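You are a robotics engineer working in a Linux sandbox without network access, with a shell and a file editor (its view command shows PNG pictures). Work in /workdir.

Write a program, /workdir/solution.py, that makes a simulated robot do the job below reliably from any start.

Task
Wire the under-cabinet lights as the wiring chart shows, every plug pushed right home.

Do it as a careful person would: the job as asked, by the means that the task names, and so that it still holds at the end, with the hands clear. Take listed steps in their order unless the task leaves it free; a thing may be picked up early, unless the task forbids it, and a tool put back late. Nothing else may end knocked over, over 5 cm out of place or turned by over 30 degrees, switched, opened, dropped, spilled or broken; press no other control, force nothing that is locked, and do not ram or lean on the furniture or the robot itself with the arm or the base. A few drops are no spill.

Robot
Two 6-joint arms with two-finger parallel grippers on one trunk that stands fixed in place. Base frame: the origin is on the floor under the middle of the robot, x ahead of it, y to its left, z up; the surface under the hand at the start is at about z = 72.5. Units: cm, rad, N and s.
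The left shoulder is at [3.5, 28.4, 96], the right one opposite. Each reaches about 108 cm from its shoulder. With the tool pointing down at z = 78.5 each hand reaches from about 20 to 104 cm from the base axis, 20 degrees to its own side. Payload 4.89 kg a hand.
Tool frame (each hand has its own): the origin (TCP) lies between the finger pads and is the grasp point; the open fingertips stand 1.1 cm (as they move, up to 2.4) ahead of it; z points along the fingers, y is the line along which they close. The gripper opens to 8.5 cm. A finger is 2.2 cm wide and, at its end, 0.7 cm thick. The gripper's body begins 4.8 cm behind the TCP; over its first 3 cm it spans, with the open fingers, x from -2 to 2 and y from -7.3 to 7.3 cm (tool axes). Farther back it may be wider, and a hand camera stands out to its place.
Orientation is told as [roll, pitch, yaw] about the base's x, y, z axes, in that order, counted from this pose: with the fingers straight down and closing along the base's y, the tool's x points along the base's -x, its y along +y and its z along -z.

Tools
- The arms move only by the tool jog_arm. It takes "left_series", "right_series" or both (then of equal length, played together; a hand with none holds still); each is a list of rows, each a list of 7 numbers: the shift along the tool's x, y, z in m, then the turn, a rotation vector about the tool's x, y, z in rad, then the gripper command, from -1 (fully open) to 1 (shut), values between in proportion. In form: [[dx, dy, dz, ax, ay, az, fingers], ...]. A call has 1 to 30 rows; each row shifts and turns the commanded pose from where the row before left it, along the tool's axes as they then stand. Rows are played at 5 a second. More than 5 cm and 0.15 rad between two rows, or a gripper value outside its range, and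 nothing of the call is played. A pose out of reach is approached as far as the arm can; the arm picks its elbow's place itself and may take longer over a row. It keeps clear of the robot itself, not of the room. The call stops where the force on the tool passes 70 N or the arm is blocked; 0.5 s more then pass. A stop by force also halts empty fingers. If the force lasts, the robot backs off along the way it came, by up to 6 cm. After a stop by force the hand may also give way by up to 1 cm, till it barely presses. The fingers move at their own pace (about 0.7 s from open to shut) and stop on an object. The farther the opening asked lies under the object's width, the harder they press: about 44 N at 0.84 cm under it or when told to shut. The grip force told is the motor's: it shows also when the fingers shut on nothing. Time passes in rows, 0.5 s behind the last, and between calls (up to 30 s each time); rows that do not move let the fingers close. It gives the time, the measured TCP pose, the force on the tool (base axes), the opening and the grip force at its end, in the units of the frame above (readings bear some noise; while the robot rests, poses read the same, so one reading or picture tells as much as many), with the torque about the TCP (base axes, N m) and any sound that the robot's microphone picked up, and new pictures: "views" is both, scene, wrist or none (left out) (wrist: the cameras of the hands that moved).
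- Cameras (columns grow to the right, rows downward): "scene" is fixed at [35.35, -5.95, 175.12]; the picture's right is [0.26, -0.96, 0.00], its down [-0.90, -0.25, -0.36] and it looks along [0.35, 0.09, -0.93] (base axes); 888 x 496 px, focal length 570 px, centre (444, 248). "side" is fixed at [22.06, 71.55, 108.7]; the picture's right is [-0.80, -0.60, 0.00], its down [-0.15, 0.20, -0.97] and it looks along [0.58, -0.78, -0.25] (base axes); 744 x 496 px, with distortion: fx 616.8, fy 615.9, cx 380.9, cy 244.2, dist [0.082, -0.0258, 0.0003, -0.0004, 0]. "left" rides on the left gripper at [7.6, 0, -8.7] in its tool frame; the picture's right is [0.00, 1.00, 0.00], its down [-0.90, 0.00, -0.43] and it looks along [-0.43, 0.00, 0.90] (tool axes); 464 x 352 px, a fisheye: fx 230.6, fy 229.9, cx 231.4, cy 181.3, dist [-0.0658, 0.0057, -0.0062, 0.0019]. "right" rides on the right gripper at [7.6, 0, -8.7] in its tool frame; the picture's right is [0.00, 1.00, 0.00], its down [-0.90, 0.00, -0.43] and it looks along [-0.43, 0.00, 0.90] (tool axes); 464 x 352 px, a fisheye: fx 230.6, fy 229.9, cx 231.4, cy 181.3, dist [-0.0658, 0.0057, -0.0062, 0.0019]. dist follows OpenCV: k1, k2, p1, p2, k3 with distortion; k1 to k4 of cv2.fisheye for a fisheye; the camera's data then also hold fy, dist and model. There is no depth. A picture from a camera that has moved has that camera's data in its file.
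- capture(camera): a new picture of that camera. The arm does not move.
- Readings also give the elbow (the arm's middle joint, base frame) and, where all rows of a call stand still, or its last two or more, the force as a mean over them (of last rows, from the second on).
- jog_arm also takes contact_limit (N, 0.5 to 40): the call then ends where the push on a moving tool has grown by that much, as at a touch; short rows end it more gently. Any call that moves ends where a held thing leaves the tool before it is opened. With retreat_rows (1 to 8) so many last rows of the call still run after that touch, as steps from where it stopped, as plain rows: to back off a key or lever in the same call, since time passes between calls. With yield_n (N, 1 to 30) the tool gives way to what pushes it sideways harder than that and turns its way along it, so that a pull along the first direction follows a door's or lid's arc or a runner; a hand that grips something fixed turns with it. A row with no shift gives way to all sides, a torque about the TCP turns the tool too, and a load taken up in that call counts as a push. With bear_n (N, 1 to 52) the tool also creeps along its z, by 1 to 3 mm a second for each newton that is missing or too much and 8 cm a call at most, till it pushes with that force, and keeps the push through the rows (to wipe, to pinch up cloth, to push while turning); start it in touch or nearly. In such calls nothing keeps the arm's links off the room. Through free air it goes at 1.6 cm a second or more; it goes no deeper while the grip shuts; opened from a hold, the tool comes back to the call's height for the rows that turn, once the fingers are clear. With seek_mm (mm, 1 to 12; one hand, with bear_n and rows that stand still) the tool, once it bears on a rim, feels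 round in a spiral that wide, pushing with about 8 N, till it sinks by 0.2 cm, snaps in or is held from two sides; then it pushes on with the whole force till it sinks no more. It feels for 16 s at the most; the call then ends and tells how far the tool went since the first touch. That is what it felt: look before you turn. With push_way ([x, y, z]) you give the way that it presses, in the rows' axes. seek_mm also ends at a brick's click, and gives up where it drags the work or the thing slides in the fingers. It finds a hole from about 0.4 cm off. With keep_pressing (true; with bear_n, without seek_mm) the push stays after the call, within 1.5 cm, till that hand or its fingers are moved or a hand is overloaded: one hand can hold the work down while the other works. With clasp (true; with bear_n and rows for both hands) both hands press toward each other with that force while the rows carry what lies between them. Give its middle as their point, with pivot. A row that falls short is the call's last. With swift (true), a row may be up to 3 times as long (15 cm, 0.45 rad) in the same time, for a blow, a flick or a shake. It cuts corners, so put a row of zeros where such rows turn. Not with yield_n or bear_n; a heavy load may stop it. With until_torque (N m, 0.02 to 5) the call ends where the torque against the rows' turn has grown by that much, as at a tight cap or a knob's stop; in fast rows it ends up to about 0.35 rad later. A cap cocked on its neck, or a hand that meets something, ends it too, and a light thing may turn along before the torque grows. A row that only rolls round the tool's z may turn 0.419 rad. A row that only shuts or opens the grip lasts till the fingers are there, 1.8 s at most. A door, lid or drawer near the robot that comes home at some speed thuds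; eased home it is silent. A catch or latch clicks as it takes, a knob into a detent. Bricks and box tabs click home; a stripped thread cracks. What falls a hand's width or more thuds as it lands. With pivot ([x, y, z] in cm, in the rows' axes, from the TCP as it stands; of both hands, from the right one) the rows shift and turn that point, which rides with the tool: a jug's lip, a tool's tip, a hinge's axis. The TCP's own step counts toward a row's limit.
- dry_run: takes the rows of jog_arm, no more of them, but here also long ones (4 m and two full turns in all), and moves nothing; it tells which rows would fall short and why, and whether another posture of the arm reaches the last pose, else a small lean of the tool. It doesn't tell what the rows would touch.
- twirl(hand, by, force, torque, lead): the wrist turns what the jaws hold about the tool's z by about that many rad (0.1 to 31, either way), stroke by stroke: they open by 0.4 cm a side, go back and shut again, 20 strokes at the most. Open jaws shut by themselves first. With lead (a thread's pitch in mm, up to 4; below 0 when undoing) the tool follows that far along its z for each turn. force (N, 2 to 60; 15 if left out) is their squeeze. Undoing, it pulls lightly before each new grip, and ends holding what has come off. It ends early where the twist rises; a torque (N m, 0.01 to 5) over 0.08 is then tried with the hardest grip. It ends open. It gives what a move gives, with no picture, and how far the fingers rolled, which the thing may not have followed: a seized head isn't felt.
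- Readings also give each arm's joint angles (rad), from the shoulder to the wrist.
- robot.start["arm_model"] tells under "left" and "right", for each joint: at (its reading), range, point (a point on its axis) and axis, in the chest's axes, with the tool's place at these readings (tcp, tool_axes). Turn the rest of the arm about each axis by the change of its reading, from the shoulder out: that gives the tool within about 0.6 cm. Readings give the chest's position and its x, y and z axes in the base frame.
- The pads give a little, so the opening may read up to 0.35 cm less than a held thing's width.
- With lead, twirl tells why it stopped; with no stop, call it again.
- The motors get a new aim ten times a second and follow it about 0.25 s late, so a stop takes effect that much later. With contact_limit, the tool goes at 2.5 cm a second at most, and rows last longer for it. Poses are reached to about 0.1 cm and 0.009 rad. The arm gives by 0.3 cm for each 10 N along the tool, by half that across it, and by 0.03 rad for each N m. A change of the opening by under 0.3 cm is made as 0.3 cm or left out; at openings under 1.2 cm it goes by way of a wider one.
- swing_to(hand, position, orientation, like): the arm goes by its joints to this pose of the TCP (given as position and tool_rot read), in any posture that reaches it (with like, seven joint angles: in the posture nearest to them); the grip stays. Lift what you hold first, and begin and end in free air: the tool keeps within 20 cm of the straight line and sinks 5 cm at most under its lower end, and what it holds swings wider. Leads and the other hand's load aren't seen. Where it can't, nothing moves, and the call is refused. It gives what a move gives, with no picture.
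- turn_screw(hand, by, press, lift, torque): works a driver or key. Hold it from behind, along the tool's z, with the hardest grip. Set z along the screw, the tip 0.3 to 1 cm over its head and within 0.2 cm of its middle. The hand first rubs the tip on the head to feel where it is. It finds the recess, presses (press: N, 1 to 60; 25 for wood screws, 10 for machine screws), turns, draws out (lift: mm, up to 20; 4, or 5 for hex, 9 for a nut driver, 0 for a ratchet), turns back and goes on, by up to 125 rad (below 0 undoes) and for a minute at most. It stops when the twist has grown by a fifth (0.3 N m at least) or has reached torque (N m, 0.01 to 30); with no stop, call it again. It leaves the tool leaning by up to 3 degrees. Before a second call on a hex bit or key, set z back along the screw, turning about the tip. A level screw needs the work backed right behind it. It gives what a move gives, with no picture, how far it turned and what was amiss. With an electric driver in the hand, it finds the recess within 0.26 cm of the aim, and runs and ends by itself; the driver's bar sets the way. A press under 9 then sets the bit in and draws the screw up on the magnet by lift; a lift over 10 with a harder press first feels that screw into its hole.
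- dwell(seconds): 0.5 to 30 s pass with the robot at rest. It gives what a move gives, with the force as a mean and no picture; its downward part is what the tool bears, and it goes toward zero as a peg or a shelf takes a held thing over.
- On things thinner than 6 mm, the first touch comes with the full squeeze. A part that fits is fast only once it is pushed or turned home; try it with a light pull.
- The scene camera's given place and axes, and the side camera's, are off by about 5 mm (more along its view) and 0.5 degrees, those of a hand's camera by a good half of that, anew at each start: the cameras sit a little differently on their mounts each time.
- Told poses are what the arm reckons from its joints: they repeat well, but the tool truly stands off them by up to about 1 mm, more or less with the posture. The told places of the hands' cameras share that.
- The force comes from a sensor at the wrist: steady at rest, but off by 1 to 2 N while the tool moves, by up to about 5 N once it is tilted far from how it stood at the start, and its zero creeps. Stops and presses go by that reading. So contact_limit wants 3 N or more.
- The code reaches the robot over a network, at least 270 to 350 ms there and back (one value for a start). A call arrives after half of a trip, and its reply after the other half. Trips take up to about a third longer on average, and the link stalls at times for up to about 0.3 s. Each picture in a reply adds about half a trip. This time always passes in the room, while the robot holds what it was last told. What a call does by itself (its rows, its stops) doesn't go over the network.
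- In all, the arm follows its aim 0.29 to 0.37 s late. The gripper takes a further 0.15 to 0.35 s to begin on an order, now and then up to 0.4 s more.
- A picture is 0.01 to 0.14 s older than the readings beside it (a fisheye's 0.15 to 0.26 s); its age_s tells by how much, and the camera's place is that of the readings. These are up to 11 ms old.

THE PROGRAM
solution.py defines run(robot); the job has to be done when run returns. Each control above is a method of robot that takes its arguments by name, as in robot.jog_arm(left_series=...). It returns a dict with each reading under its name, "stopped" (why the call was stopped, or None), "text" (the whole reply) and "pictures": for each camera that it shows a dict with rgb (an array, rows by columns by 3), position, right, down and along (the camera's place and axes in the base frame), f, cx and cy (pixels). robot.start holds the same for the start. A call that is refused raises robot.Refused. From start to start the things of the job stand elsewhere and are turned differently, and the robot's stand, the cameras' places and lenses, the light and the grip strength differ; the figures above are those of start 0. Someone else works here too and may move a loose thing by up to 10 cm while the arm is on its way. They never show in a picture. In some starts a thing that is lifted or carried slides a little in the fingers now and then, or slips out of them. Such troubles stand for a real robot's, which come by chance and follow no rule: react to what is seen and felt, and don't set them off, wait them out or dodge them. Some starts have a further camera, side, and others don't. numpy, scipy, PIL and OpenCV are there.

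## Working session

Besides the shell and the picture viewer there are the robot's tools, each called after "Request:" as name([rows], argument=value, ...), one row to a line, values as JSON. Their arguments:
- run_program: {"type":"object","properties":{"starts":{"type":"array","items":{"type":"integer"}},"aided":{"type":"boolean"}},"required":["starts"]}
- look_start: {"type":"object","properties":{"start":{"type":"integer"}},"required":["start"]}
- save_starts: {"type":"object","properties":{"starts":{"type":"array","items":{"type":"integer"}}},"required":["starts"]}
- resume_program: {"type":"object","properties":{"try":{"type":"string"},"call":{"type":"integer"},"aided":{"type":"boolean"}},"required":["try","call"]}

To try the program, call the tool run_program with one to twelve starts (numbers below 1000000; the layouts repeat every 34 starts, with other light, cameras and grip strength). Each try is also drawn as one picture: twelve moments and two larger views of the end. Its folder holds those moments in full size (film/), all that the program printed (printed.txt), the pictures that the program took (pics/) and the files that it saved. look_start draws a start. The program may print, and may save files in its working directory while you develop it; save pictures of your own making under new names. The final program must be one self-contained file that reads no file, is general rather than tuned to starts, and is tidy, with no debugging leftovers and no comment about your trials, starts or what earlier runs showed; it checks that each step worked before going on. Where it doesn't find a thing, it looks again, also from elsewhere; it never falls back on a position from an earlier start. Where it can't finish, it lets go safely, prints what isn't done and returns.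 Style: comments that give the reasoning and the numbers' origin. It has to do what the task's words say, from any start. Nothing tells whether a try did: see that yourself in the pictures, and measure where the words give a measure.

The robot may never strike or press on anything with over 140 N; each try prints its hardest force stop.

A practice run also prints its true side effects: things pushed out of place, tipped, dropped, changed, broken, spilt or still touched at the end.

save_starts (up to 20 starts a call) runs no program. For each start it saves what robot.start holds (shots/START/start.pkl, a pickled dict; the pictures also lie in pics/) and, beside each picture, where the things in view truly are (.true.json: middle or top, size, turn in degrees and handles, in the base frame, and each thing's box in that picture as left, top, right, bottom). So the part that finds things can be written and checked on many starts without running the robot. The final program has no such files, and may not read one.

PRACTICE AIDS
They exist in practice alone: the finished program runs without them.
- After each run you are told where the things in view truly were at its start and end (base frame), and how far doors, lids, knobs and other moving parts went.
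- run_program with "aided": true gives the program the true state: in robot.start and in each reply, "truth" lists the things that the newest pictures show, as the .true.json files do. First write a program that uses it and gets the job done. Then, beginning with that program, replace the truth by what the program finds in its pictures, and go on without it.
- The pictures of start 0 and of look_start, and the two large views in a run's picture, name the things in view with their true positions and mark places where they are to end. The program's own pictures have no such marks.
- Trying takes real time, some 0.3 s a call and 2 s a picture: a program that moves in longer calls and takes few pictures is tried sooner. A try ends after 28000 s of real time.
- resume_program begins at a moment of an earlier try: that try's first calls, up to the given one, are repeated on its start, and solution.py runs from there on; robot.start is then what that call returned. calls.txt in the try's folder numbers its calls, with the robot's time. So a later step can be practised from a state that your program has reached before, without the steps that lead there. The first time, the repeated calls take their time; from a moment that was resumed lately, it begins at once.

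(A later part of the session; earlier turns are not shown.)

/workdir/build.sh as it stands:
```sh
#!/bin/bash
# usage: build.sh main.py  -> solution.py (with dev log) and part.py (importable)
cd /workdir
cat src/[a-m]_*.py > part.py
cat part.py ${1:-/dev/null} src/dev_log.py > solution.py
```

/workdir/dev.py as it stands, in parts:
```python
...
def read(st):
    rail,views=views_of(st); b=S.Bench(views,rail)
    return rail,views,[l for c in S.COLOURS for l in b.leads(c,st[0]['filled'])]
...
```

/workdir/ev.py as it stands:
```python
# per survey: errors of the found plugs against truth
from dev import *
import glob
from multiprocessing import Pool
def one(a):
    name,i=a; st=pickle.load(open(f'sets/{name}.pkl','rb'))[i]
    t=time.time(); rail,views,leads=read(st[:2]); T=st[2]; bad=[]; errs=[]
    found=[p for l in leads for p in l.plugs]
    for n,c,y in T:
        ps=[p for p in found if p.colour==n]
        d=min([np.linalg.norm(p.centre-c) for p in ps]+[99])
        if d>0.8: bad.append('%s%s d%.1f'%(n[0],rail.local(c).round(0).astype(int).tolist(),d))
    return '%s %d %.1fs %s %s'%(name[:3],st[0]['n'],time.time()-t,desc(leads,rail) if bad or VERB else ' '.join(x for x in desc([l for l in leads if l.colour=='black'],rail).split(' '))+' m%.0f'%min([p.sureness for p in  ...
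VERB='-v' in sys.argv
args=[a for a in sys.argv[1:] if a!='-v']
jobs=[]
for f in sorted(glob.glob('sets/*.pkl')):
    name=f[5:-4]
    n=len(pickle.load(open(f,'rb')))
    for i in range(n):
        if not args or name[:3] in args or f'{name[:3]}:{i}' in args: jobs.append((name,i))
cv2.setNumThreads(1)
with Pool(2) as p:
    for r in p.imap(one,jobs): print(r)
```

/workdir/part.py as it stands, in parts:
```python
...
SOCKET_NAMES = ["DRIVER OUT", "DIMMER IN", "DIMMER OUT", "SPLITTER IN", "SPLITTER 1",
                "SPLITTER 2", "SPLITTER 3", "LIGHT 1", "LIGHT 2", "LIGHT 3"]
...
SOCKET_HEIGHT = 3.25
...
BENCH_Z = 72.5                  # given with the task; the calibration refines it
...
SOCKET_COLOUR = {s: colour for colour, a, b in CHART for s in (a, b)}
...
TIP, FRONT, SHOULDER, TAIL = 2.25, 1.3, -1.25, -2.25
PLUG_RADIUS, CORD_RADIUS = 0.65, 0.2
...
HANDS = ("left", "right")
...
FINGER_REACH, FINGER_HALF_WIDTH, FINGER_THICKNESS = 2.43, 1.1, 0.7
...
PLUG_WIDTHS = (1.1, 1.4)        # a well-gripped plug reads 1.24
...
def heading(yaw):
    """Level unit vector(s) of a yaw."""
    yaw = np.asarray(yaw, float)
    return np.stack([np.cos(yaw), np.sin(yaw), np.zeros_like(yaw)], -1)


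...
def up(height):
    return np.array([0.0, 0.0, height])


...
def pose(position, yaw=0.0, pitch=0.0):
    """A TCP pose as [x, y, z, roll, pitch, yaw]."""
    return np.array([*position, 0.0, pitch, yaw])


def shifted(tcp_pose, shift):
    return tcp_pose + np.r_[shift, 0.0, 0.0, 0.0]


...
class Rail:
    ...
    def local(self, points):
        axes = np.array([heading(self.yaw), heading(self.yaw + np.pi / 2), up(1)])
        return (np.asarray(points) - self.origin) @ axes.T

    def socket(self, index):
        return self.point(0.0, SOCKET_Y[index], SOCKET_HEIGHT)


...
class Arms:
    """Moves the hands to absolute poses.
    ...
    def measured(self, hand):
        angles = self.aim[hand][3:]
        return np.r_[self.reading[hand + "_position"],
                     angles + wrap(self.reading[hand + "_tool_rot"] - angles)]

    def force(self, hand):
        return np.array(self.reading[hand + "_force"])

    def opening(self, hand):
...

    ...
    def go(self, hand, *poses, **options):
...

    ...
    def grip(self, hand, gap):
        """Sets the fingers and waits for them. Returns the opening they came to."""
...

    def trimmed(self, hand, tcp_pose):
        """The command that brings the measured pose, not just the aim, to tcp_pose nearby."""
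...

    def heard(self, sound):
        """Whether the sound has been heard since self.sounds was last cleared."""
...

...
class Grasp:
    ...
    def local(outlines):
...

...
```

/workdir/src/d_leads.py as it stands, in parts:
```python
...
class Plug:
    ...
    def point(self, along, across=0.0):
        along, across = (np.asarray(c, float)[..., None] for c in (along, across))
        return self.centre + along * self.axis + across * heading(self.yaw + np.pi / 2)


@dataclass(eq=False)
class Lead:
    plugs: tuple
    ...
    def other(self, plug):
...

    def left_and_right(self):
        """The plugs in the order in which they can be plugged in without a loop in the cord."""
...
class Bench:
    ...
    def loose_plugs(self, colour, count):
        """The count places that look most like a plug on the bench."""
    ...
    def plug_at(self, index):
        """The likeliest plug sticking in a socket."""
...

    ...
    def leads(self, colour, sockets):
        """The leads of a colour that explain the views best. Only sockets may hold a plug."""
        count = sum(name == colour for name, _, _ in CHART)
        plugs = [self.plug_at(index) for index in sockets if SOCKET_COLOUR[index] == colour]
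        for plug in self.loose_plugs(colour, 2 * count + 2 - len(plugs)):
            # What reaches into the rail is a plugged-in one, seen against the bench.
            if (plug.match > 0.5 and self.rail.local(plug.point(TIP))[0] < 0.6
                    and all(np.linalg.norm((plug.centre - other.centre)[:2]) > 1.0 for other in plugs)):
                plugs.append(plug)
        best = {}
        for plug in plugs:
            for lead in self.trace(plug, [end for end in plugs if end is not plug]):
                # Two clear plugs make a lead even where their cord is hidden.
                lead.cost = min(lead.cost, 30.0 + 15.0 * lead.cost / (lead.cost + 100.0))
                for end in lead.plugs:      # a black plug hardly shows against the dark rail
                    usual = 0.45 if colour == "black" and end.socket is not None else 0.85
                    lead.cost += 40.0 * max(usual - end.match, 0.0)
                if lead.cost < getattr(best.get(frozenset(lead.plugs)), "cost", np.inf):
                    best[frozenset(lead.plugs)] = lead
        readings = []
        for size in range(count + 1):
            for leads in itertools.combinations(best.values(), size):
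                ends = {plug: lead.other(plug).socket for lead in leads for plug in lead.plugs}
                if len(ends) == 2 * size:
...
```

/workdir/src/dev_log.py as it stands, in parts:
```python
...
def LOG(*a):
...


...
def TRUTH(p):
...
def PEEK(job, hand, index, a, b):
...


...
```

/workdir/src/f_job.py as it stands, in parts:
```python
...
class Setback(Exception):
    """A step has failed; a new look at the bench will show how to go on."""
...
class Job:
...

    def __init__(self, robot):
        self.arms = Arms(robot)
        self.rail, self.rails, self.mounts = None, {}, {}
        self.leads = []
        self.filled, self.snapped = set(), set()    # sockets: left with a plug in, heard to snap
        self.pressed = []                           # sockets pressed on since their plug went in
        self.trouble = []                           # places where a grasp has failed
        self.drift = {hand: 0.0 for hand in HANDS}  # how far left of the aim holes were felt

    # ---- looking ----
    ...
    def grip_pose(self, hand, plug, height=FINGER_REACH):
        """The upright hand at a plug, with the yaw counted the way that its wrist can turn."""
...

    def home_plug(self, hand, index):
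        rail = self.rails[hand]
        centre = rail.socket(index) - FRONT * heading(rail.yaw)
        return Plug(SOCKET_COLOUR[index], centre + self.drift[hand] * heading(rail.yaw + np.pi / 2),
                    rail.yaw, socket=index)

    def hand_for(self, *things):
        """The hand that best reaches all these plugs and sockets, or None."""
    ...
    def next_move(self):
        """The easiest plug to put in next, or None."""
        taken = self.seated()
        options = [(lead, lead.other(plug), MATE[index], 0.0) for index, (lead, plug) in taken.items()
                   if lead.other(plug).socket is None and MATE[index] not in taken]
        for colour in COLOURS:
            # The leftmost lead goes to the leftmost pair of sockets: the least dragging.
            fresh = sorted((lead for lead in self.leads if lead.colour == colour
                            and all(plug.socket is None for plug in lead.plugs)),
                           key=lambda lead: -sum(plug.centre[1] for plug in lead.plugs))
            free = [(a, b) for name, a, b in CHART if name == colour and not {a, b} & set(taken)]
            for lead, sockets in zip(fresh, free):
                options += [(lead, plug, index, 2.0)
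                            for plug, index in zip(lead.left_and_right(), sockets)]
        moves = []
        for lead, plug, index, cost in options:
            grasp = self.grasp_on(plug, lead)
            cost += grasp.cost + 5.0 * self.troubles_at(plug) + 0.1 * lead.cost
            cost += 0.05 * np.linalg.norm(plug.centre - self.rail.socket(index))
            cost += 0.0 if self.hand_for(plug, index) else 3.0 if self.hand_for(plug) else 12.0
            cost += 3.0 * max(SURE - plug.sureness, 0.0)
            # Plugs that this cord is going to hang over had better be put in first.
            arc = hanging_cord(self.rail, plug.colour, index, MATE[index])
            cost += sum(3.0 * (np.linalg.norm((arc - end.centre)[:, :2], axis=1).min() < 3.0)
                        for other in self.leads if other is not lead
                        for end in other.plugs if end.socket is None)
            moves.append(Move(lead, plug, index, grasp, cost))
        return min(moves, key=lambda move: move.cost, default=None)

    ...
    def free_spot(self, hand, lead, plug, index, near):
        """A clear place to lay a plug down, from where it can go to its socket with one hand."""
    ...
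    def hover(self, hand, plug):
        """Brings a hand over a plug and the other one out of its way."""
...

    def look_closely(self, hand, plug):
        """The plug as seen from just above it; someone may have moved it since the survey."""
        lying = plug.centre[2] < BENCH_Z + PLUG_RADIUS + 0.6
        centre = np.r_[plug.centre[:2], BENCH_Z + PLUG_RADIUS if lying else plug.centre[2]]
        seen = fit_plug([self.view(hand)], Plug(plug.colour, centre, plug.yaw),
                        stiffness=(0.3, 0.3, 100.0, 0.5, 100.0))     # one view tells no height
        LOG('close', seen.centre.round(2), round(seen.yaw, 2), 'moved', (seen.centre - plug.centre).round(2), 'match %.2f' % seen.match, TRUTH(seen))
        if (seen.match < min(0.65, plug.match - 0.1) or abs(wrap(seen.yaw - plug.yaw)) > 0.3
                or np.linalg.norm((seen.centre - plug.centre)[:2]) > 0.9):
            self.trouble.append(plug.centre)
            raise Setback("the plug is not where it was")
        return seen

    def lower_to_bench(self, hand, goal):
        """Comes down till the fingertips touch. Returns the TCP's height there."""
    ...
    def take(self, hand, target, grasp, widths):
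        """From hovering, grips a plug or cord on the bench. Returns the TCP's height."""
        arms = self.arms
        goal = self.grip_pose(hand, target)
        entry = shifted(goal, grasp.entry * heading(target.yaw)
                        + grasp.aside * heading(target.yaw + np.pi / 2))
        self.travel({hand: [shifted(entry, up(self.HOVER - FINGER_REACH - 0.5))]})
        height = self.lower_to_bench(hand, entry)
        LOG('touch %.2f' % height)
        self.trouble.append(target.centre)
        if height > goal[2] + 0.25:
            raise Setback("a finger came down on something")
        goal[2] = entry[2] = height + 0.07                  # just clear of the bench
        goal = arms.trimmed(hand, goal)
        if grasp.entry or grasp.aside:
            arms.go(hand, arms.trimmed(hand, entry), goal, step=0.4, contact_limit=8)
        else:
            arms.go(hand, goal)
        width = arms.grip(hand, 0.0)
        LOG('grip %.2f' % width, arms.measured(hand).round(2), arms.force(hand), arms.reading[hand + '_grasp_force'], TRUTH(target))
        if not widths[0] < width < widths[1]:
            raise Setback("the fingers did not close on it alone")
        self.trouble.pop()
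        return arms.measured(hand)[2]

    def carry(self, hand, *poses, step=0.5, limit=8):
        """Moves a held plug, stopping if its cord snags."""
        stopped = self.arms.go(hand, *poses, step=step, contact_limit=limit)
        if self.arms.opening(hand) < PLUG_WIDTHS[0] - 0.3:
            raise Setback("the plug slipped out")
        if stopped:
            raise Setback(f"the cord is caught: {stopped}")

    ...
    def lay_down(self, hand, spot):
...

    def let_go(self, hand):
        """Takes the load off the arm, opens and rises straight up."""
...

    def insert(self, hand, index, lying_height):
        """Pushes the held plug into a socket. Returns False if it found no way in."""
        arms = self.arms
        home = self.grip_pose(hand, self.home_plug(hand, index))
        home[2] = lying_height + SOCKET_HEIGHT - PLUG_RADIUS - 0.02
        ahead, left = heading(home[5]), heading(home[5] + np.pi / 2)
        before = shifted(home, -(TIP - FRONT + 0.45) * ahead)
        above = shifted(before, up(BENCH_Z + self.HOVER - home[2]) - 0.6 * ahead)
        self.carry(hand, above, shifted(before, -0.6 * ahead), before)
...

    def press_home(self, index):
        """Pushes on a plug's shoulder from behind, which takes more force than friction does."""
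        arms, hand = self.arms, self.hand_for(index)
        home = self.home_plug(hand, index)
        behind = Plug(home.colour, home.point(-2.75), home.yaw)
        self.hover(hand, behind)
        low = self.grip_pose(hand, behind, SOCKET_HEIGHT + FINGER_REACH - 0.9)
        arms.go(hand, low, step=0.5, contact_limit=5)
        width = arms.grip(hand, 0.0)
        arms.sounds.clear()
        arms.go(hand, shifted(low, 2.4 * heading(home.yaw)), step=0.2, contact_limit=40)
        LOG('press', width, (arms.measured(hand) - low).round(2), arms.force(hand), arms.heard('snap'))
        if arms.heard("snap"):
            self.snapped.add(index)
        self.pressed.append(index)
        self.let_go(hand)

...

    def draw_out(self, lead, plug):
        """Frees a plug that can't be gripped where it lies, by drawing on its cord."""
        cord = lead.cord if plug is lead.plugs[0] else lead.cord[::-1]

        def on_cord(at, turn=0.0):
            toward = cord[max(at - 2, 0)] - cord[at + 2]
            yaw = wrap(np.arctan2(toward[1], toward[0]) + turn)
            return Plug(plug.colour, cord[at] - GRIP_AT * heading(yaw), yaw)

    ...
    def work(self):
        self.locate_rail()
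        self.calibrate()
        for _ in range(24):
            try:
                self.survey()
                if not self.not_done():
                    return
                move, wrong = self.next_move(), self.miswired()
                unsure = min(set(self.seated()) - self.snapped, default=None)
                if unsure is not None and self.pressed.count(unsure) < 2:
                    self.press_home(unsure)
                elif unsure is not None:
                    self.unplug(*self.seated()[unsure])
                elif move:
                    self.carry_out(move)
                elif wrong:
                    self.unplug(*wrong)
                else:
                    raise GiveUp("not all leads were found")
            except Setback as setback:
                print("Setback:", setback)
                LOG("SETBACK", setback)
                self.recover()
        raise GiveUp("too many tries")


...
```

Request:
resume_program(try="011_start4", call=33, aided=true)

```text
start 4: the program ran to its end; ended at 58 s after 1 calls; force stops 0; side effects: lights white1 b is still touched; picture: runs/012_start4/film.png
truly, at the start (base frame, cm): black lead middle [70.0, 24.6, 72.8]; black plug middle [77.7, 30.2, 73.1], turned -72.0 degrees; black plug middle [79.0, 25.0, 73.2], turned -67.0 degrees; red lead middle [74.1, 22.7, 72.9]; red plug middle [83.3, 19.7, 73.1], turned -127.0 degrees; red plug middle [79.7, 14.9, 73.1], turned -125.0 degrees; white lead middle [68.3, -9.6, 72.8]; white plug middle [79.6, -6.0, 73.1], turned -98.0 degrees; white plug middle [78.3, -15.9, 73.1], turned -99.0 degrees; white lead middle [72.9, -14.2, 72.7]; white plug middle [84.0, -10.0, 73.1], turned -94.0 degrees; white plug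 middle [83.2, -20.0, 73.1], turned -94.0 degrees; white lead middle [70.9, -36.6, 72.7]; white plug middle [81.1, -30.6, 73.1], turned -84.0 degrees; white plug middle [82.1, -40.5, 73.1], turned -84.0 degrees
truly, at the end (base frame, cm): black lead middle [70.0, 24.6, 72.8]; black plug middle [77.7, 30.2, 73.1], turned -72.0 degrees; black plug middle [79.0, 25.0, 73.2], turned -67.0 degrees; red lead middle [74.1, 22.7, 72.9]; red plug middle [83.3, 19.7, 73.1], turned -127.0 degrees; red plug middle [79.7, 14.9, 73.1], turned -125.0 degrees; white lead middle [72.0, -12.4, 73.5]; white plug middle [79.6, -5.9, 73.1], turned -98.0 degrees; white plug middle [85.1, -16.5, 75.7], turned -90.0 degrees; white lead middle [72.9, -14.2, 72.7]; white plug middle [84.0, -10.0, 73.1], turned -94.0 degrees; white plug middle [83.2, -20.0, 73.1], turned -94.0 degrees; white lead middle [70.9, -36.6, 72.7]; white plug middle [81.1, -30.6, 73.1], turned -84.0 degrees; white plug middle [82.1, -40.5, 73.1], turned -84.0 degrees; wiring chart middle [115.4, -3.4, 85.8], turned -97.0 degrees
Traceback (most recent call last):
  File "solution.py", line 1288, in run
    _run(r)
    ~~~~^^^
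  File "solution.py", line 1196, in run
    rep('start')
    ~~~^^^^^^^^^
  File "solution.py", line 1189, in rep
    print(tag, (arms.measured(hand) - before)[:3].round(2), arms.force(hand), arms.reading[hand + '_torque'], (np.array(t['centre']) - arms.measured(hand)[:3]).round(2), t['yaw'], t['tilt'], arms.sounds[-1])
                                                                                                                                                                                               ~~~~~~~~~~~^^^^
IndexError: list index out of range

real 1 s, cpu 0 s, surveys 0
```

```bash
cd /workdir; sed -i 's/arms.sounds\[-1\])/arms.sounds[-1:])/' src/x_feel.py; ./build.sh src/x_feel.py
```

```text
(no output)
```

Request:
resume_program(try="011_start4", call=33, aided=true)

```text
start 4: the program ran to its end; ended at 125 s after 44 calls; force stops 0; side effects: lights white1 b is still touched; picture: runs/013_start4/film.png
truly, at the start (base frame, cm): black lead middle [70.0, 24.6, 72.8]; black plug middle [77.7, 30.2, 73.1], turned -72.0 degrees; black plug middle [79.0, 25.0, 73.2], turned -67.0 degrees; red lead middle [74.1, 22.7, 72.9]; red plug middle [83.3, 19.7, 73.1], turned -127.0 degrees; red plug middle [79.7, 14.9, 73.1], turned -125.0 degrees; white lead middle [68.3, -9.6, 72.8]; white plug middle [79.6, -6.0, 73.1], turned -98.0 degrees; white plug middle [78.3, -15.9, 73.1], turned -99.0 degrees; white lead middle [72.9, -14.2, 72.7]; white plug middle [84.0, -10.0, 73.1], turned -94.0 degrees; white plug middle [83.2, -20.0, 73.1], turned -94.0 degrees; white lead middle [70.9, -36.6, 72.7]; white plug middle [81.1, -30.6, 73.1], turned -84.0 degrees; white plug middle [82.1, -40.5, 73.1], turned -84.0 degrees
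truly, at the end (base frame, cm): black lead middle [70.0, 24.6, 72.8]; black plug middle [77.7, 30.2, 73.1], turned -72.0 degrees; black plug middle [79.0, 25.0, 73.2], turned -67.0 degrees; red lead middle [74.1, 22.7, 72.9]; red plug middle [83.3, 19.7, 73.1], turned -127.0 degrees; red plug middle [79.7, 14.9, 73.1], turned -125.0 degrees; white lead middle [72.3, -13.1, 73.6]; white plug middle [79.8, -5.9, 73.1], turned -89.0 degrees; white plug middle [85.5, -16.5, 76.0], turned -90.0 degrees; white lead middle [72.9, -14.2, 72.7]; white plug middle [84.0, -10.0, 73.1], turned -94.0 degrees; white plug middle [83.2, -20.0, 73.1], turned -94.0 degrees; white lead middle [70.9, -36.6, 72.7]; white plug middle [81.1, -30.6, 73.1], turned -84.0 degrees; white plug middle [82.1, -40.5, 73.1], turned -84.0 degrees; wiring chart middle [115.4, -3.4, 85.8], turned -97.0 degrees
start [0. 0. 0.] [ 0.  -0.4 -0.8] [0.08, 0.01, -0.01] [ 0.1   0.03 -1.88] -90.0 90 []
miss [ 0.64 -0.01  0.46] [-1.1 -0.3 -1. ] [0.05, -0.02, 0.0] [ 0.16 -0.06 -1.84] -90.0 90 ['']
  feel [array([-0.2, -0.3, -1. ]), array([-0.4,  0.4, -1.4]), array([ 0.2,  0.2, -0.8]), array([ 0. , -0.5, -1.3])]
back [0.09 0.01 0.02] [ 0.5  0.  -0.7] [0.02, 0.07, 0.0] [ 0.11  0.02 -1.9 ] -90.0 90 ['']
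in 0.65 [ 0.63 -0.01  0.03] [-0.4 -0.4 -0.6] [0.0, -0.06, -0.02] [ 0.17  0.04 -1.91] -90.0 90 ['']
  feel [array([ 0.1, -0.6, -0.8]), array([-0.1, -0.4, -1.2]), array([-0.1,  0.2, -1.1]), array([-0.1, -0.6, -1.1])]
in 0.85 [ 0.79 -0.02  0.04] [-3.5  0.1 -0.1] [-0.04, 0.04, -0.01] [ 0.11  0.05 -1.92] -90.0 89 ['']
  feel [array([-0.3,  0.9, -0.7]), array([-0.7, -4.9, -0.4]), array([-1.2,  0.2, -0.4]), array([ 0. ,  0.8, -1.4])]
back [ 0.08  0.   -0.02] [ 0.3  0.1 -0.6] [0.01, 0.05, -0.01] [ 0.12  0.03 -1.86] -90.0 90 ['']
dz 0.30 [0.86 0.01 0.19] [-5.  -1.8 -3.6] [0.12, 0.23, -0.03] [ 0.14  0.02 -1.87] -89.0 86 ['']
dz 0.20 [0.85 0.01 0.16] [-5.1 -0.4 -1.9] [0.01, 0.09, -0.03] [ 0.15  0.02 -1.94] -89.0 86 ['']
dz -0.25 [ 0.65  0.01 -0.23] [-12.7  -2.1   1. ] [-0.03, 0.1, -0.04] [ 0.15  0.02 -1.85] -89.0 86 ['']
miss pushed [1.56 0.03 0.33] [-23.7  -2.5  -0.7] [0.0, 0.43, -0.04] [-0.76  0.   -1.81] -90.0 91 ['']
  feel [array([ 0.3, -1. , -1.1]), array([ 0.6, -0.1, -1.2]), array([-0.1,  0.2, -0.7]), array([ 0.5, -0.1, -0.5])]
real 85 s, cpu 0 s, surveys 0
```

```bash
cd /workdir; python - <<'E'
p='src/d_leads.py'; s=open(p).read()
old=s[s.index("        plugs = [self.plug_at(index) for index in sockets"):s.index("        best = {}")]
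new='''        plugs = [self.plug_at(index) for index in sockets if SOCKET_COLOUR[index] == colour]
        plugs = [plug for plug in plugs if plug.match > 0.45]
        for plug in sorted(self.loose_plugs(colour, 2 * count + 4 - len(plugs)),
                           key=lambda plug: -plug.match):
            # What reaches into the rail is a plugged-in one, seen against the bench.
            if (plug.match > 0.5 and self.rail.local(plug.point(TIP))[0] < 0.6
                    and len(plugs) < 2 * count + 2
                    and not any(plug.coincides(other) for other in plugs)):
                plugs.append(plug)
'''
s=s.replace(old,new)
s=s.replace('''        return self.centre + along * self.axis + across * heading(self.yaw + np.pi / 2)
''','''        return self.centre + along * self.axis + across * heading(self.yaw + np.pi / 2)

    def coincides(self, other):
        return np.linalg.norm((self.centre - other.centre) * [1.0, 1.0, 0.3]) < 1.0
''')
s=s.replace('usual = 0.45 if colour','usual = 0.65 if colour')
open(p,'w').write(s)

p='src/f_job.py'; s=open(p).read()
s=s.replace('''            for lead, sockets in zip(fresh, free):
                options += [(lead, plug, index, 2.0)
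                            for plug, index in zip(lead.left_and_right(), sockets)]
''','''            for lead, sockets in zip(fresh, free):
                for plug, index, side in zip(lead.left_and_right(), sockets, (1.0, -1.0)):
                    # Carried past its twin, a plug would lay the cord over it.
                    passes = side * (lead.other(plug).centre - self.rail.socket(index))[1] > -2.0
                    options.append((lead, plug, index, 2.0 + 3.0 * passes))
''')
s=s.replace('''            raise Setback("the plug is not where it was")
        return seen
''','''            raise Setback("the plug is not where it was")
        seen.centre = seen.point(-0.12)     # from behind, the top of its front hides the barrel
        return seen
''')
s=s.replace('''        goal[2] = entry[2] = height + 0.07                  # just clear of the bench
        goal = arms.trimmed(hand, goal)
        if grasp.entry or grasp.aside:
            arms.go(hand, arms.trimmed(hand, entry), goal, step=0.4, contact_limit=8)
        else:
            arms.go(hand, goal)
''','''        goal[2] = height + 0.07                             # just clear of the bench
        goal = arms.trimmed(hand, goal)
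        if grasp.entry:
            arms.go(hand, shifted(goal, grasp.entry * heading(target.yaw)), goal, step=0.4,
                    contact_limit=8)
        else:
            arms.go(hand, goal)
''')
old=s[s.index("    def insert(self"):s.index("    def press_home")]
new='''    def in_hole(self, hand, ahead, left):
        """Whether the held plug's barrel is in a hole: then it resists steps to either side."""
        arms = self.arms
        eased = shifted(arms.measured(hand), -0.15 * ahead)
        forces = []
        for sideways in (0.4, -0.4, 0.0):
            arms.go(hand, shifted(eased, sideways * left), step=0.2, settle=2)
            forces.append(arms.force(hand) @ left)
        LOG('feel', np.round(forces, 1))
        return forces[1] - forces[0] > 4.0

    def insert(self, hand, index, lying_height):
        """Pushes the held plug into a socket. Returns False if it found no way in."""
        arms = self.arms
        home = self.grip_pose(hand, self.home_plug(hand, index))
        home[2] = lying_height + SOCKET_HEIGHT - PLUG_RADIUS - 0.02
        ahead, left = heading(home[5]), heading(home[5] + np.pi / 2)
        before = shifted(home, -(TIP - FRONT + 0.45) * ahead)
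        above = shifted(before, up(BENCH_Z + self.HOVER - home[2]) - 0.6 * ahead)
        self.carry(hand, above, shifted(before, -0.6 * ahead), before)
        arms.sounds.clear()
        for sideways, upward in self.SEARCH:
            offset = sideways * left + up(upward)
            arms.go(hand, shifted(before, offset), step=0.4, settle=1)
            arms.go(hand, arms.trimmed(hand, shifted(before, offset)), settle=1)
            self.check_hold(hand)
            PEEK(self, hand, index, sideways, upward)
            start = arms.aim[hand]
            # The arm gives 0.035 for each newton, so aiming 1.0 too deep pushes with 28 N. The
            # first push stays under the 24 N at which a plug that has missed slides in the fingers.
            deep = shifted(start, (TIP - FRONT + 0.45 + 1.0) * ahead)
            stopped = arms.go(hand, deep, step=0.15, contact_limit=16)
            short = (home - arms.measured(hand))[:3] @ ahead
            LOG('poke', (sideways, upward), 'short %.2f' % short, 'off', (arms.measured(hand) - home)[1:].round(2), arms.force(hand), bool(stopped), arms.heard('snap'), TRUTH(self.home_plug(hand, index)))
            if arms.heard("snap") or short < 0.7:
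                break
            arms.go(hand, start, step=0.4)
        else:
            arms.go(hand, shifted(before, -0.6 * ahead))
            return False
        if not arms.heard("snap"):
            arms.go(hand, deep, step=0.2, settle=1)
            LOG('push', 'short %.2f' % ((home - arms.measured(hand))[:3] @ ahead), arms.force(hand), arms.heard('snap'), TRUTH(self.home_plug(hand, index)))
        if not arms.heard("snap") and not self.in_hole(hand, ahead, left):
            arms.go(hand, shifted(start, -0.6 * ahead), step=0.4)
            return False
        self.filled.add(index)
        self.snapped.discard(index)
        self.pressed = [other for other in self.pressed if other != index]
        if arms.heard("snap"):
            self.snapped.add(index)
        self.let_go(hand)
        return True

'''
s=s.replace(old,new)
s=s.replace('''    def __init__(self, robot):
        self.arms = Arms(robot)
''','''    # Where to try a plug, sideways and upward of the aim. A hole's mouth takes one about 0.2 off.
    # The fingers fix a plug's place sideways, so its height is the less certain.
    SEARCH = [(0.0, 0.0), (0.0, 0.3), (0.0, -0.3), (0.22, 0.0), (-0.22, 0.0), (0.0, -0.55)]

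    def __init__(self, robot):
        self.arms = Arms(robot)
''')
s=s.replace('''        self.drift = {hand: 0.0 for hand in HANDS}  # how far left of the aim holes were felt
''','')
s=s.replace('''        centre = rail.socket(index) - FRONT * heading(rail.yaw)
        return Plug(SOCKET_COLOUR[index], centre + self.drift[hand] * heading(rail.yaw + np.pi / 2),
                    rail.yaw, socket=index)
''','''        centre = rail.socket(index) - FRONT * heading(rail.yaw)
        return Plug(SOCKET_COLOUR[index], centre, rail.yaw, socket=index)
''')
s=s.replace('''    def carry(self, hand, *poses, step=0.5, limit=8):
        """Moves a held plug, stopping if its cord snags."""
        stopped = self.arms.go(hand, *poses, step=step, contact_limit=limit)
        if self.arms.opening(hand) < PLUG_WIDTHS[0] - 0.3:
            raise Setback("the plug slipped out")
''','''    def check_hold(self, hand):
        if self.arms.opening(hand) < PLUG_WIDTHS[0] - 0.3:
            raise Setback("the plug slipped out")

    def carry(self, hand, *poses, step=0.5, limit=8):
        """Moves a held plug, stopping if its cord snags."""
        stopped = self.arms.go(hand, *poses, step=step, contact_limit=limit)
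        self.check_hold(hand)
''')
old=s[s.index("    def press_home"):s.index("    def draw_out")]
new='''    def grip_at_socket(self, hand, index, along):
        """Grips a plugged-in plug, or farther back its cord. Returns the hand's pose."""
        home = self.home_plug(hand, index)
        target = Plug(home.colour, home.point(along), home.yaw)
        self.hover(hand, target)
        low = self.grip_pose(hand, target, SOCKET_HEIGHT + FINGER_REACH - 0.9)
        self.arms.go(hand, low, step=0.5, contact_limit=5)
        if self.arms.grip(hand, 0.0) < 0.08:
            self.filled.discard(index)
            self.snapped.discard(index)
            raise Setback(f"there is no plug in {SOCKET_NAMES[index]}")
        return low

    def press_home(self, index):
        """Pushes on a plug's shoulder from behind, which takes more force than friction does."""
        arms, hand = self.arms, self.hand_for(index)
        low = self.grip_at_socket(hand, index, -2.75)
        arms.sounds.clear()
        arms.go(hand, shifted(low, 2.4 * heading(low[5])), step=0.2, contact_limit=40)
        LOG('press', arms.opening(hand), (arms.measured(hand) - low).round(2), arms.force(hand), arms.heard('snap'))
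        if arms.heard("snap"):
            self.snapped.add(index)
        self.pressed.append(index)
        self.let_go(hand)

    def unplug(self, lead, plug):
        hand = self.hand_for(plug.socket)
        LOG('UNPLUG', plug.socket)
        low = self.grip_at_socket(hand, plug.socket, 0.0)
        self.snapped.discard(plug.socket)
        self.carry(hand, shifted(low, -2.2 * heading(low[5])), step=0.15, limit=40)
        self.lay_down(hand, self.free_spot(hand, lead, plug, plug.socket, plug.centre))

'''
s=s.replace(old,new)
s=s.replace("for _ in range(24):","for _ in range(40):")
open(p,'w').write(s)
E
./build.sh; python ev.py 011:8 011:19 011:20 010:8 009 -v
```

```text
009 0 6.6s b9[.93 .83] r7[.97 .97] w5[.95 .96] w4[.95 .95] w4[.94 .95] 
009 0 6.2s b5[.92 .91] r9[.97 .92] w4[.97 .95] w5[.94 .97] w7[.95 .96] 
009 0 6.0s b9[.89 .86] r9[.96 .94] w5[.96 .96] w4[.95 .96] w4[.96 .95] 
010 42 6.1s b42[.78@1-0.1?17 .67@0-0.1?17] r8[.95@3+0.2?12 .85?12] w5[.96 .89] w5[.94 .95] w4[.94 .94] 
011 8 5.7s b9[.87 .70@0-0.2] r10[.94 .96@2+0.0] w5[.93@4-0.1 .93@7-0.1] w7[.94@8-0.0 .97@5+0.0] w5[.93@6+0.1 .91@9-0.0] 
011 19 6.1s b17[.59 .67@0-0.1] r9[.96@2+0.1 .94@3-0.0] w5[.92@7-0.1 .93@4-0.1] w7[.95@8+0.0 .96@5+0.0] w4[.92@9-0.2 .92@6+0.1] 
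011 20 6.2s b16[.63 .67@0-0.1] r8[.93@3-0.0 .95@2+0.1] w5[.91@7-0.1 .94@4+0.1] w7[.96@8+0.0?19 .93@5+0.1?19] w5[.94@6+0.1?12 .92@9-0.0?12] 
```

Request:
run_program(starts=[13,15,28], aided=true)

```text
start 13: the program ran to its end; ended at 572 s after 250 calls; force stops 0; side effects: none; picture: runs/014_start13/film.png
truly, at the start (base frame, cm): black lead middle [69.8, 33.5, 73.2]; black plug middle [78.6, 34.4, 73.1], turned 102.0 degrees; black plug middle [72.4, 25.3, 73.1], turned 11.0 degrees; red lead middle [72.9, 21.5, 73.2]; red plug middle [82.4, 21.8, 73.1], turned -104.0 degrees; red plug middle [80.9, 16.2, 73.1], turned -107.0 degrees; white lead middle [71.2, -6.4, 72.7]; white plug middle [79.5, 0.6, 73.1], turned -81.0 degrees; white plug middle [83.8, -8.8, 73.1], turned -79.0 degrees; white lead middle [66.5, -9.1, 72.8]; white plug middle [77.0, -3.3, 73.1], turned -84.0 degrees; white plug middle [77.6, -13.3, 73.1], turned -86.0 degrees; white lead middle [66.1, -30.4, 72.7]; white plug middle [72.2, -20.3, 73.1], turned -56.0 degrees; white plug middle [77.8, -28.5, 73.1], turned -56.0 degrees
truly, at the end (base frame, cm): black lead middle [78.1, 25.4, 74.6]; black plug middle [86.7, 21.5, 75.7], turned 90.0 degrees; black plug middle [86.7, 29.1, 75.8], turned 89.0 degrees; red lead middle [77.8, 13.8, 74.1]; red plug middle [86.7, 17.5, 75.7], turned -90.0 degrees; red plug middle [86.7, 10.3, 75.7], turned -90.0 degrees; white lead middle [76.6, -2.8, 73.9]; white plug middle [86.7, 6.1, 75.7], turned -90.0 degrees; white plug middle [86.7, -11.5, 75.7], turned -90.0 degrees; white lead middle [77.5, -9.2, 74.1]; white plug middle [86.7, 2.5, 75.7], turned -90.0 degrees; white plug middle [86.7, -21.0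, 75.7], turned -90.0 degrees; white lead middle [79.1, -15.8, 74.5]; white plug middle [86.7, -1.1, 75.7], turned -90.0 degrees; white plug middle [86.7, -30.5, 75.7], turned -90.0 degrees; wiring chart middle [114.5, -9.1, 85.8], turned -86.0 degrees
All five leads are plugged in as the chart shows.
real 595 s, cpu 70 s, surveys 11

start 15: the program ran to its end; ended at 535 s after 251 calls; force stops 0; side effects: none; picture: runs/014_start15/film.png
truly, at the start (base frame, cm): black lead middle [61.5, 30.0, 72.8]; black plug middle [68.4, 36.4, 73.1], turned -66.0 degrees; black plug middle [70.8, 30.9, 73.1], turned -66.0 degrees; red lead middle [68.9, 22.9, 72.7]; red plug middle [78.4, 24.2, 73.1], turned -100.0 degrees; red plug middle [77.3, 18.3, 73.1], turned -100.0 degrees; white lead middle [65.0, -4.1, 72.8]; white plug middle [72.4, 4.4, 73.1], turned -68.0 degrees; white plug middle [77.6, -4.4, 73.1], turned -73.0 degrees; white lead middle [64.5, -5.4, 72.7]; white plug middle [75.2, 0.1, 73.1], turned -85.0 degrees; white plug middle [75.4, -9.9, 73.1], turned -88.0 degrees; white lead middle [66.5, -26.6, 72.7]; white plug middle [72.8, -16.5, 73.1], turned -57.0 degrees; white plug middle [78.2, -24.9, 73.1], turned -57.0 degrees
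truly, at the end (base frame, cm): black lead middle [73.1, 30.2, 74.2]; black plug middle [81.7, 34.1, 75.7], turned -90.0 degrees; black plug middle [81.7, 26.5, 75.7], turned -90.0 degrees; red lead middle [72.8, 18.9, 74.2]; red plug middle [81.7, 22.5, 75.7], turned -90.0 degrees; red plug middle [81.7, 15.3, 75.7], turned -90.0 degrees; white lead middle [71.6, 2.3, 74.0]; white plug middle [81.7, 11.0, 75.7], turned -89.0 degrees; white plug middle [81.7, -6.5, 75.7], turned -90.0 degrees; white lead middle [72.5, -4.4, 74.0]; white plug middle [81.7, 7.5, 75.7], turned -90.0 degrees; white plug middle [81.7, -16.0, 75.7], turned -90.0 degrees; white lead middle [74.4, -10.9, 74.7]; white plug middle [81.7, 3.9, 75.7], turned -90.0 degrees; white plug middle [81.7, -25.5, 75.7], turned -91.0 degrees; wiring chart middle [108.2, -3.1, 85.8], turned -93.0 degrees
All five leads are plugged in as the chart shows.
real 581 s, cpu 69 s, surveys 11

start 28: the program ran to its end; ended at 572 s after 253 calls; force stops 0; side effects: none; picture: runs/014_start28/film.png
truly, at the start (base frame, cm): black lead middle [56.4, 28.8, 72.7]; black plug middle [62.9, 35.4, 73.1], turned -63.0 degrees; black plug middle [65.6, 30.1, 73.1], turned -63.0 degrees; red lead middle [57.3, 17.2, 72.7]; red plug middle [67.0, 18.0, 73.1], turned -108.0 degrees; red plug middle [65.4, 12.0, 73.1], turned -105.0 degrees; white lead middle [64.4, 21.2, 72.8]; white plug middle [76.2, 21.7, 73.1], turned -111.0 degrees; white plug middle [72.4, 12.4, 73.1], turned -112.0 degrees; white lead middle [64.5, -2.1, 72.7]; white plug middle [72.8, 6.4, 73.1], turned -69.0 degrees; white plug middle [76.4, -3.0, 73.1], turned -69.0 degrees; white lead middle [67.0, -19.7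, 72.7]; white plug middle [75.9, -11.8, 73.1], turned -73.0 degrees; white plug middle [78.7, -21.4, 73.1], turned -73.0 degrees
truly, at the end (base frame, cm): black lead middle [73.1, 30.1, 74.2]; black plug middle [81.7, 34.1, 75.7], turned -90.0 degrees; black plug middle [81.7, 26.5, 75.7], turned -90.0 degrees; red lead middle [72.8, 19.0, 74.2]; red plug middle [81.7, 22.5, 75.7], turned -90.0 degrees; red plug middle [81.7, 15.3, 75.7], turned -90.0 degrees; white lead middle [71.6, 2.2, 74.0]; white plug middle [81.7, 11.1, 75.7], turned -90.0 degrees; white plug middle [81.7, -6.5, 75.7], turned -90.0 degrees; white lead middle [72.5, -4.2, 73.9]; white plug middle [81.7, 7.5, 75.7], turned -90.0 degrees; white plug middle [81.7, -16.0, 75.7], turned -90.0 degrees; white lead middle [74.2, -10.9, 74.4]; white plug middle [81.7, 3.9, 75.7], turned -90.0 degrees; white plug middle [81.7, -25.5, 75.7], turned -90.0 degrees; wiring chart middle [113.2, 10.9, 85.8], turned -89.0 degrees
All five leads are plugged in as the chart shows.
real 603 s, cpu 71 s, surveys 11
```

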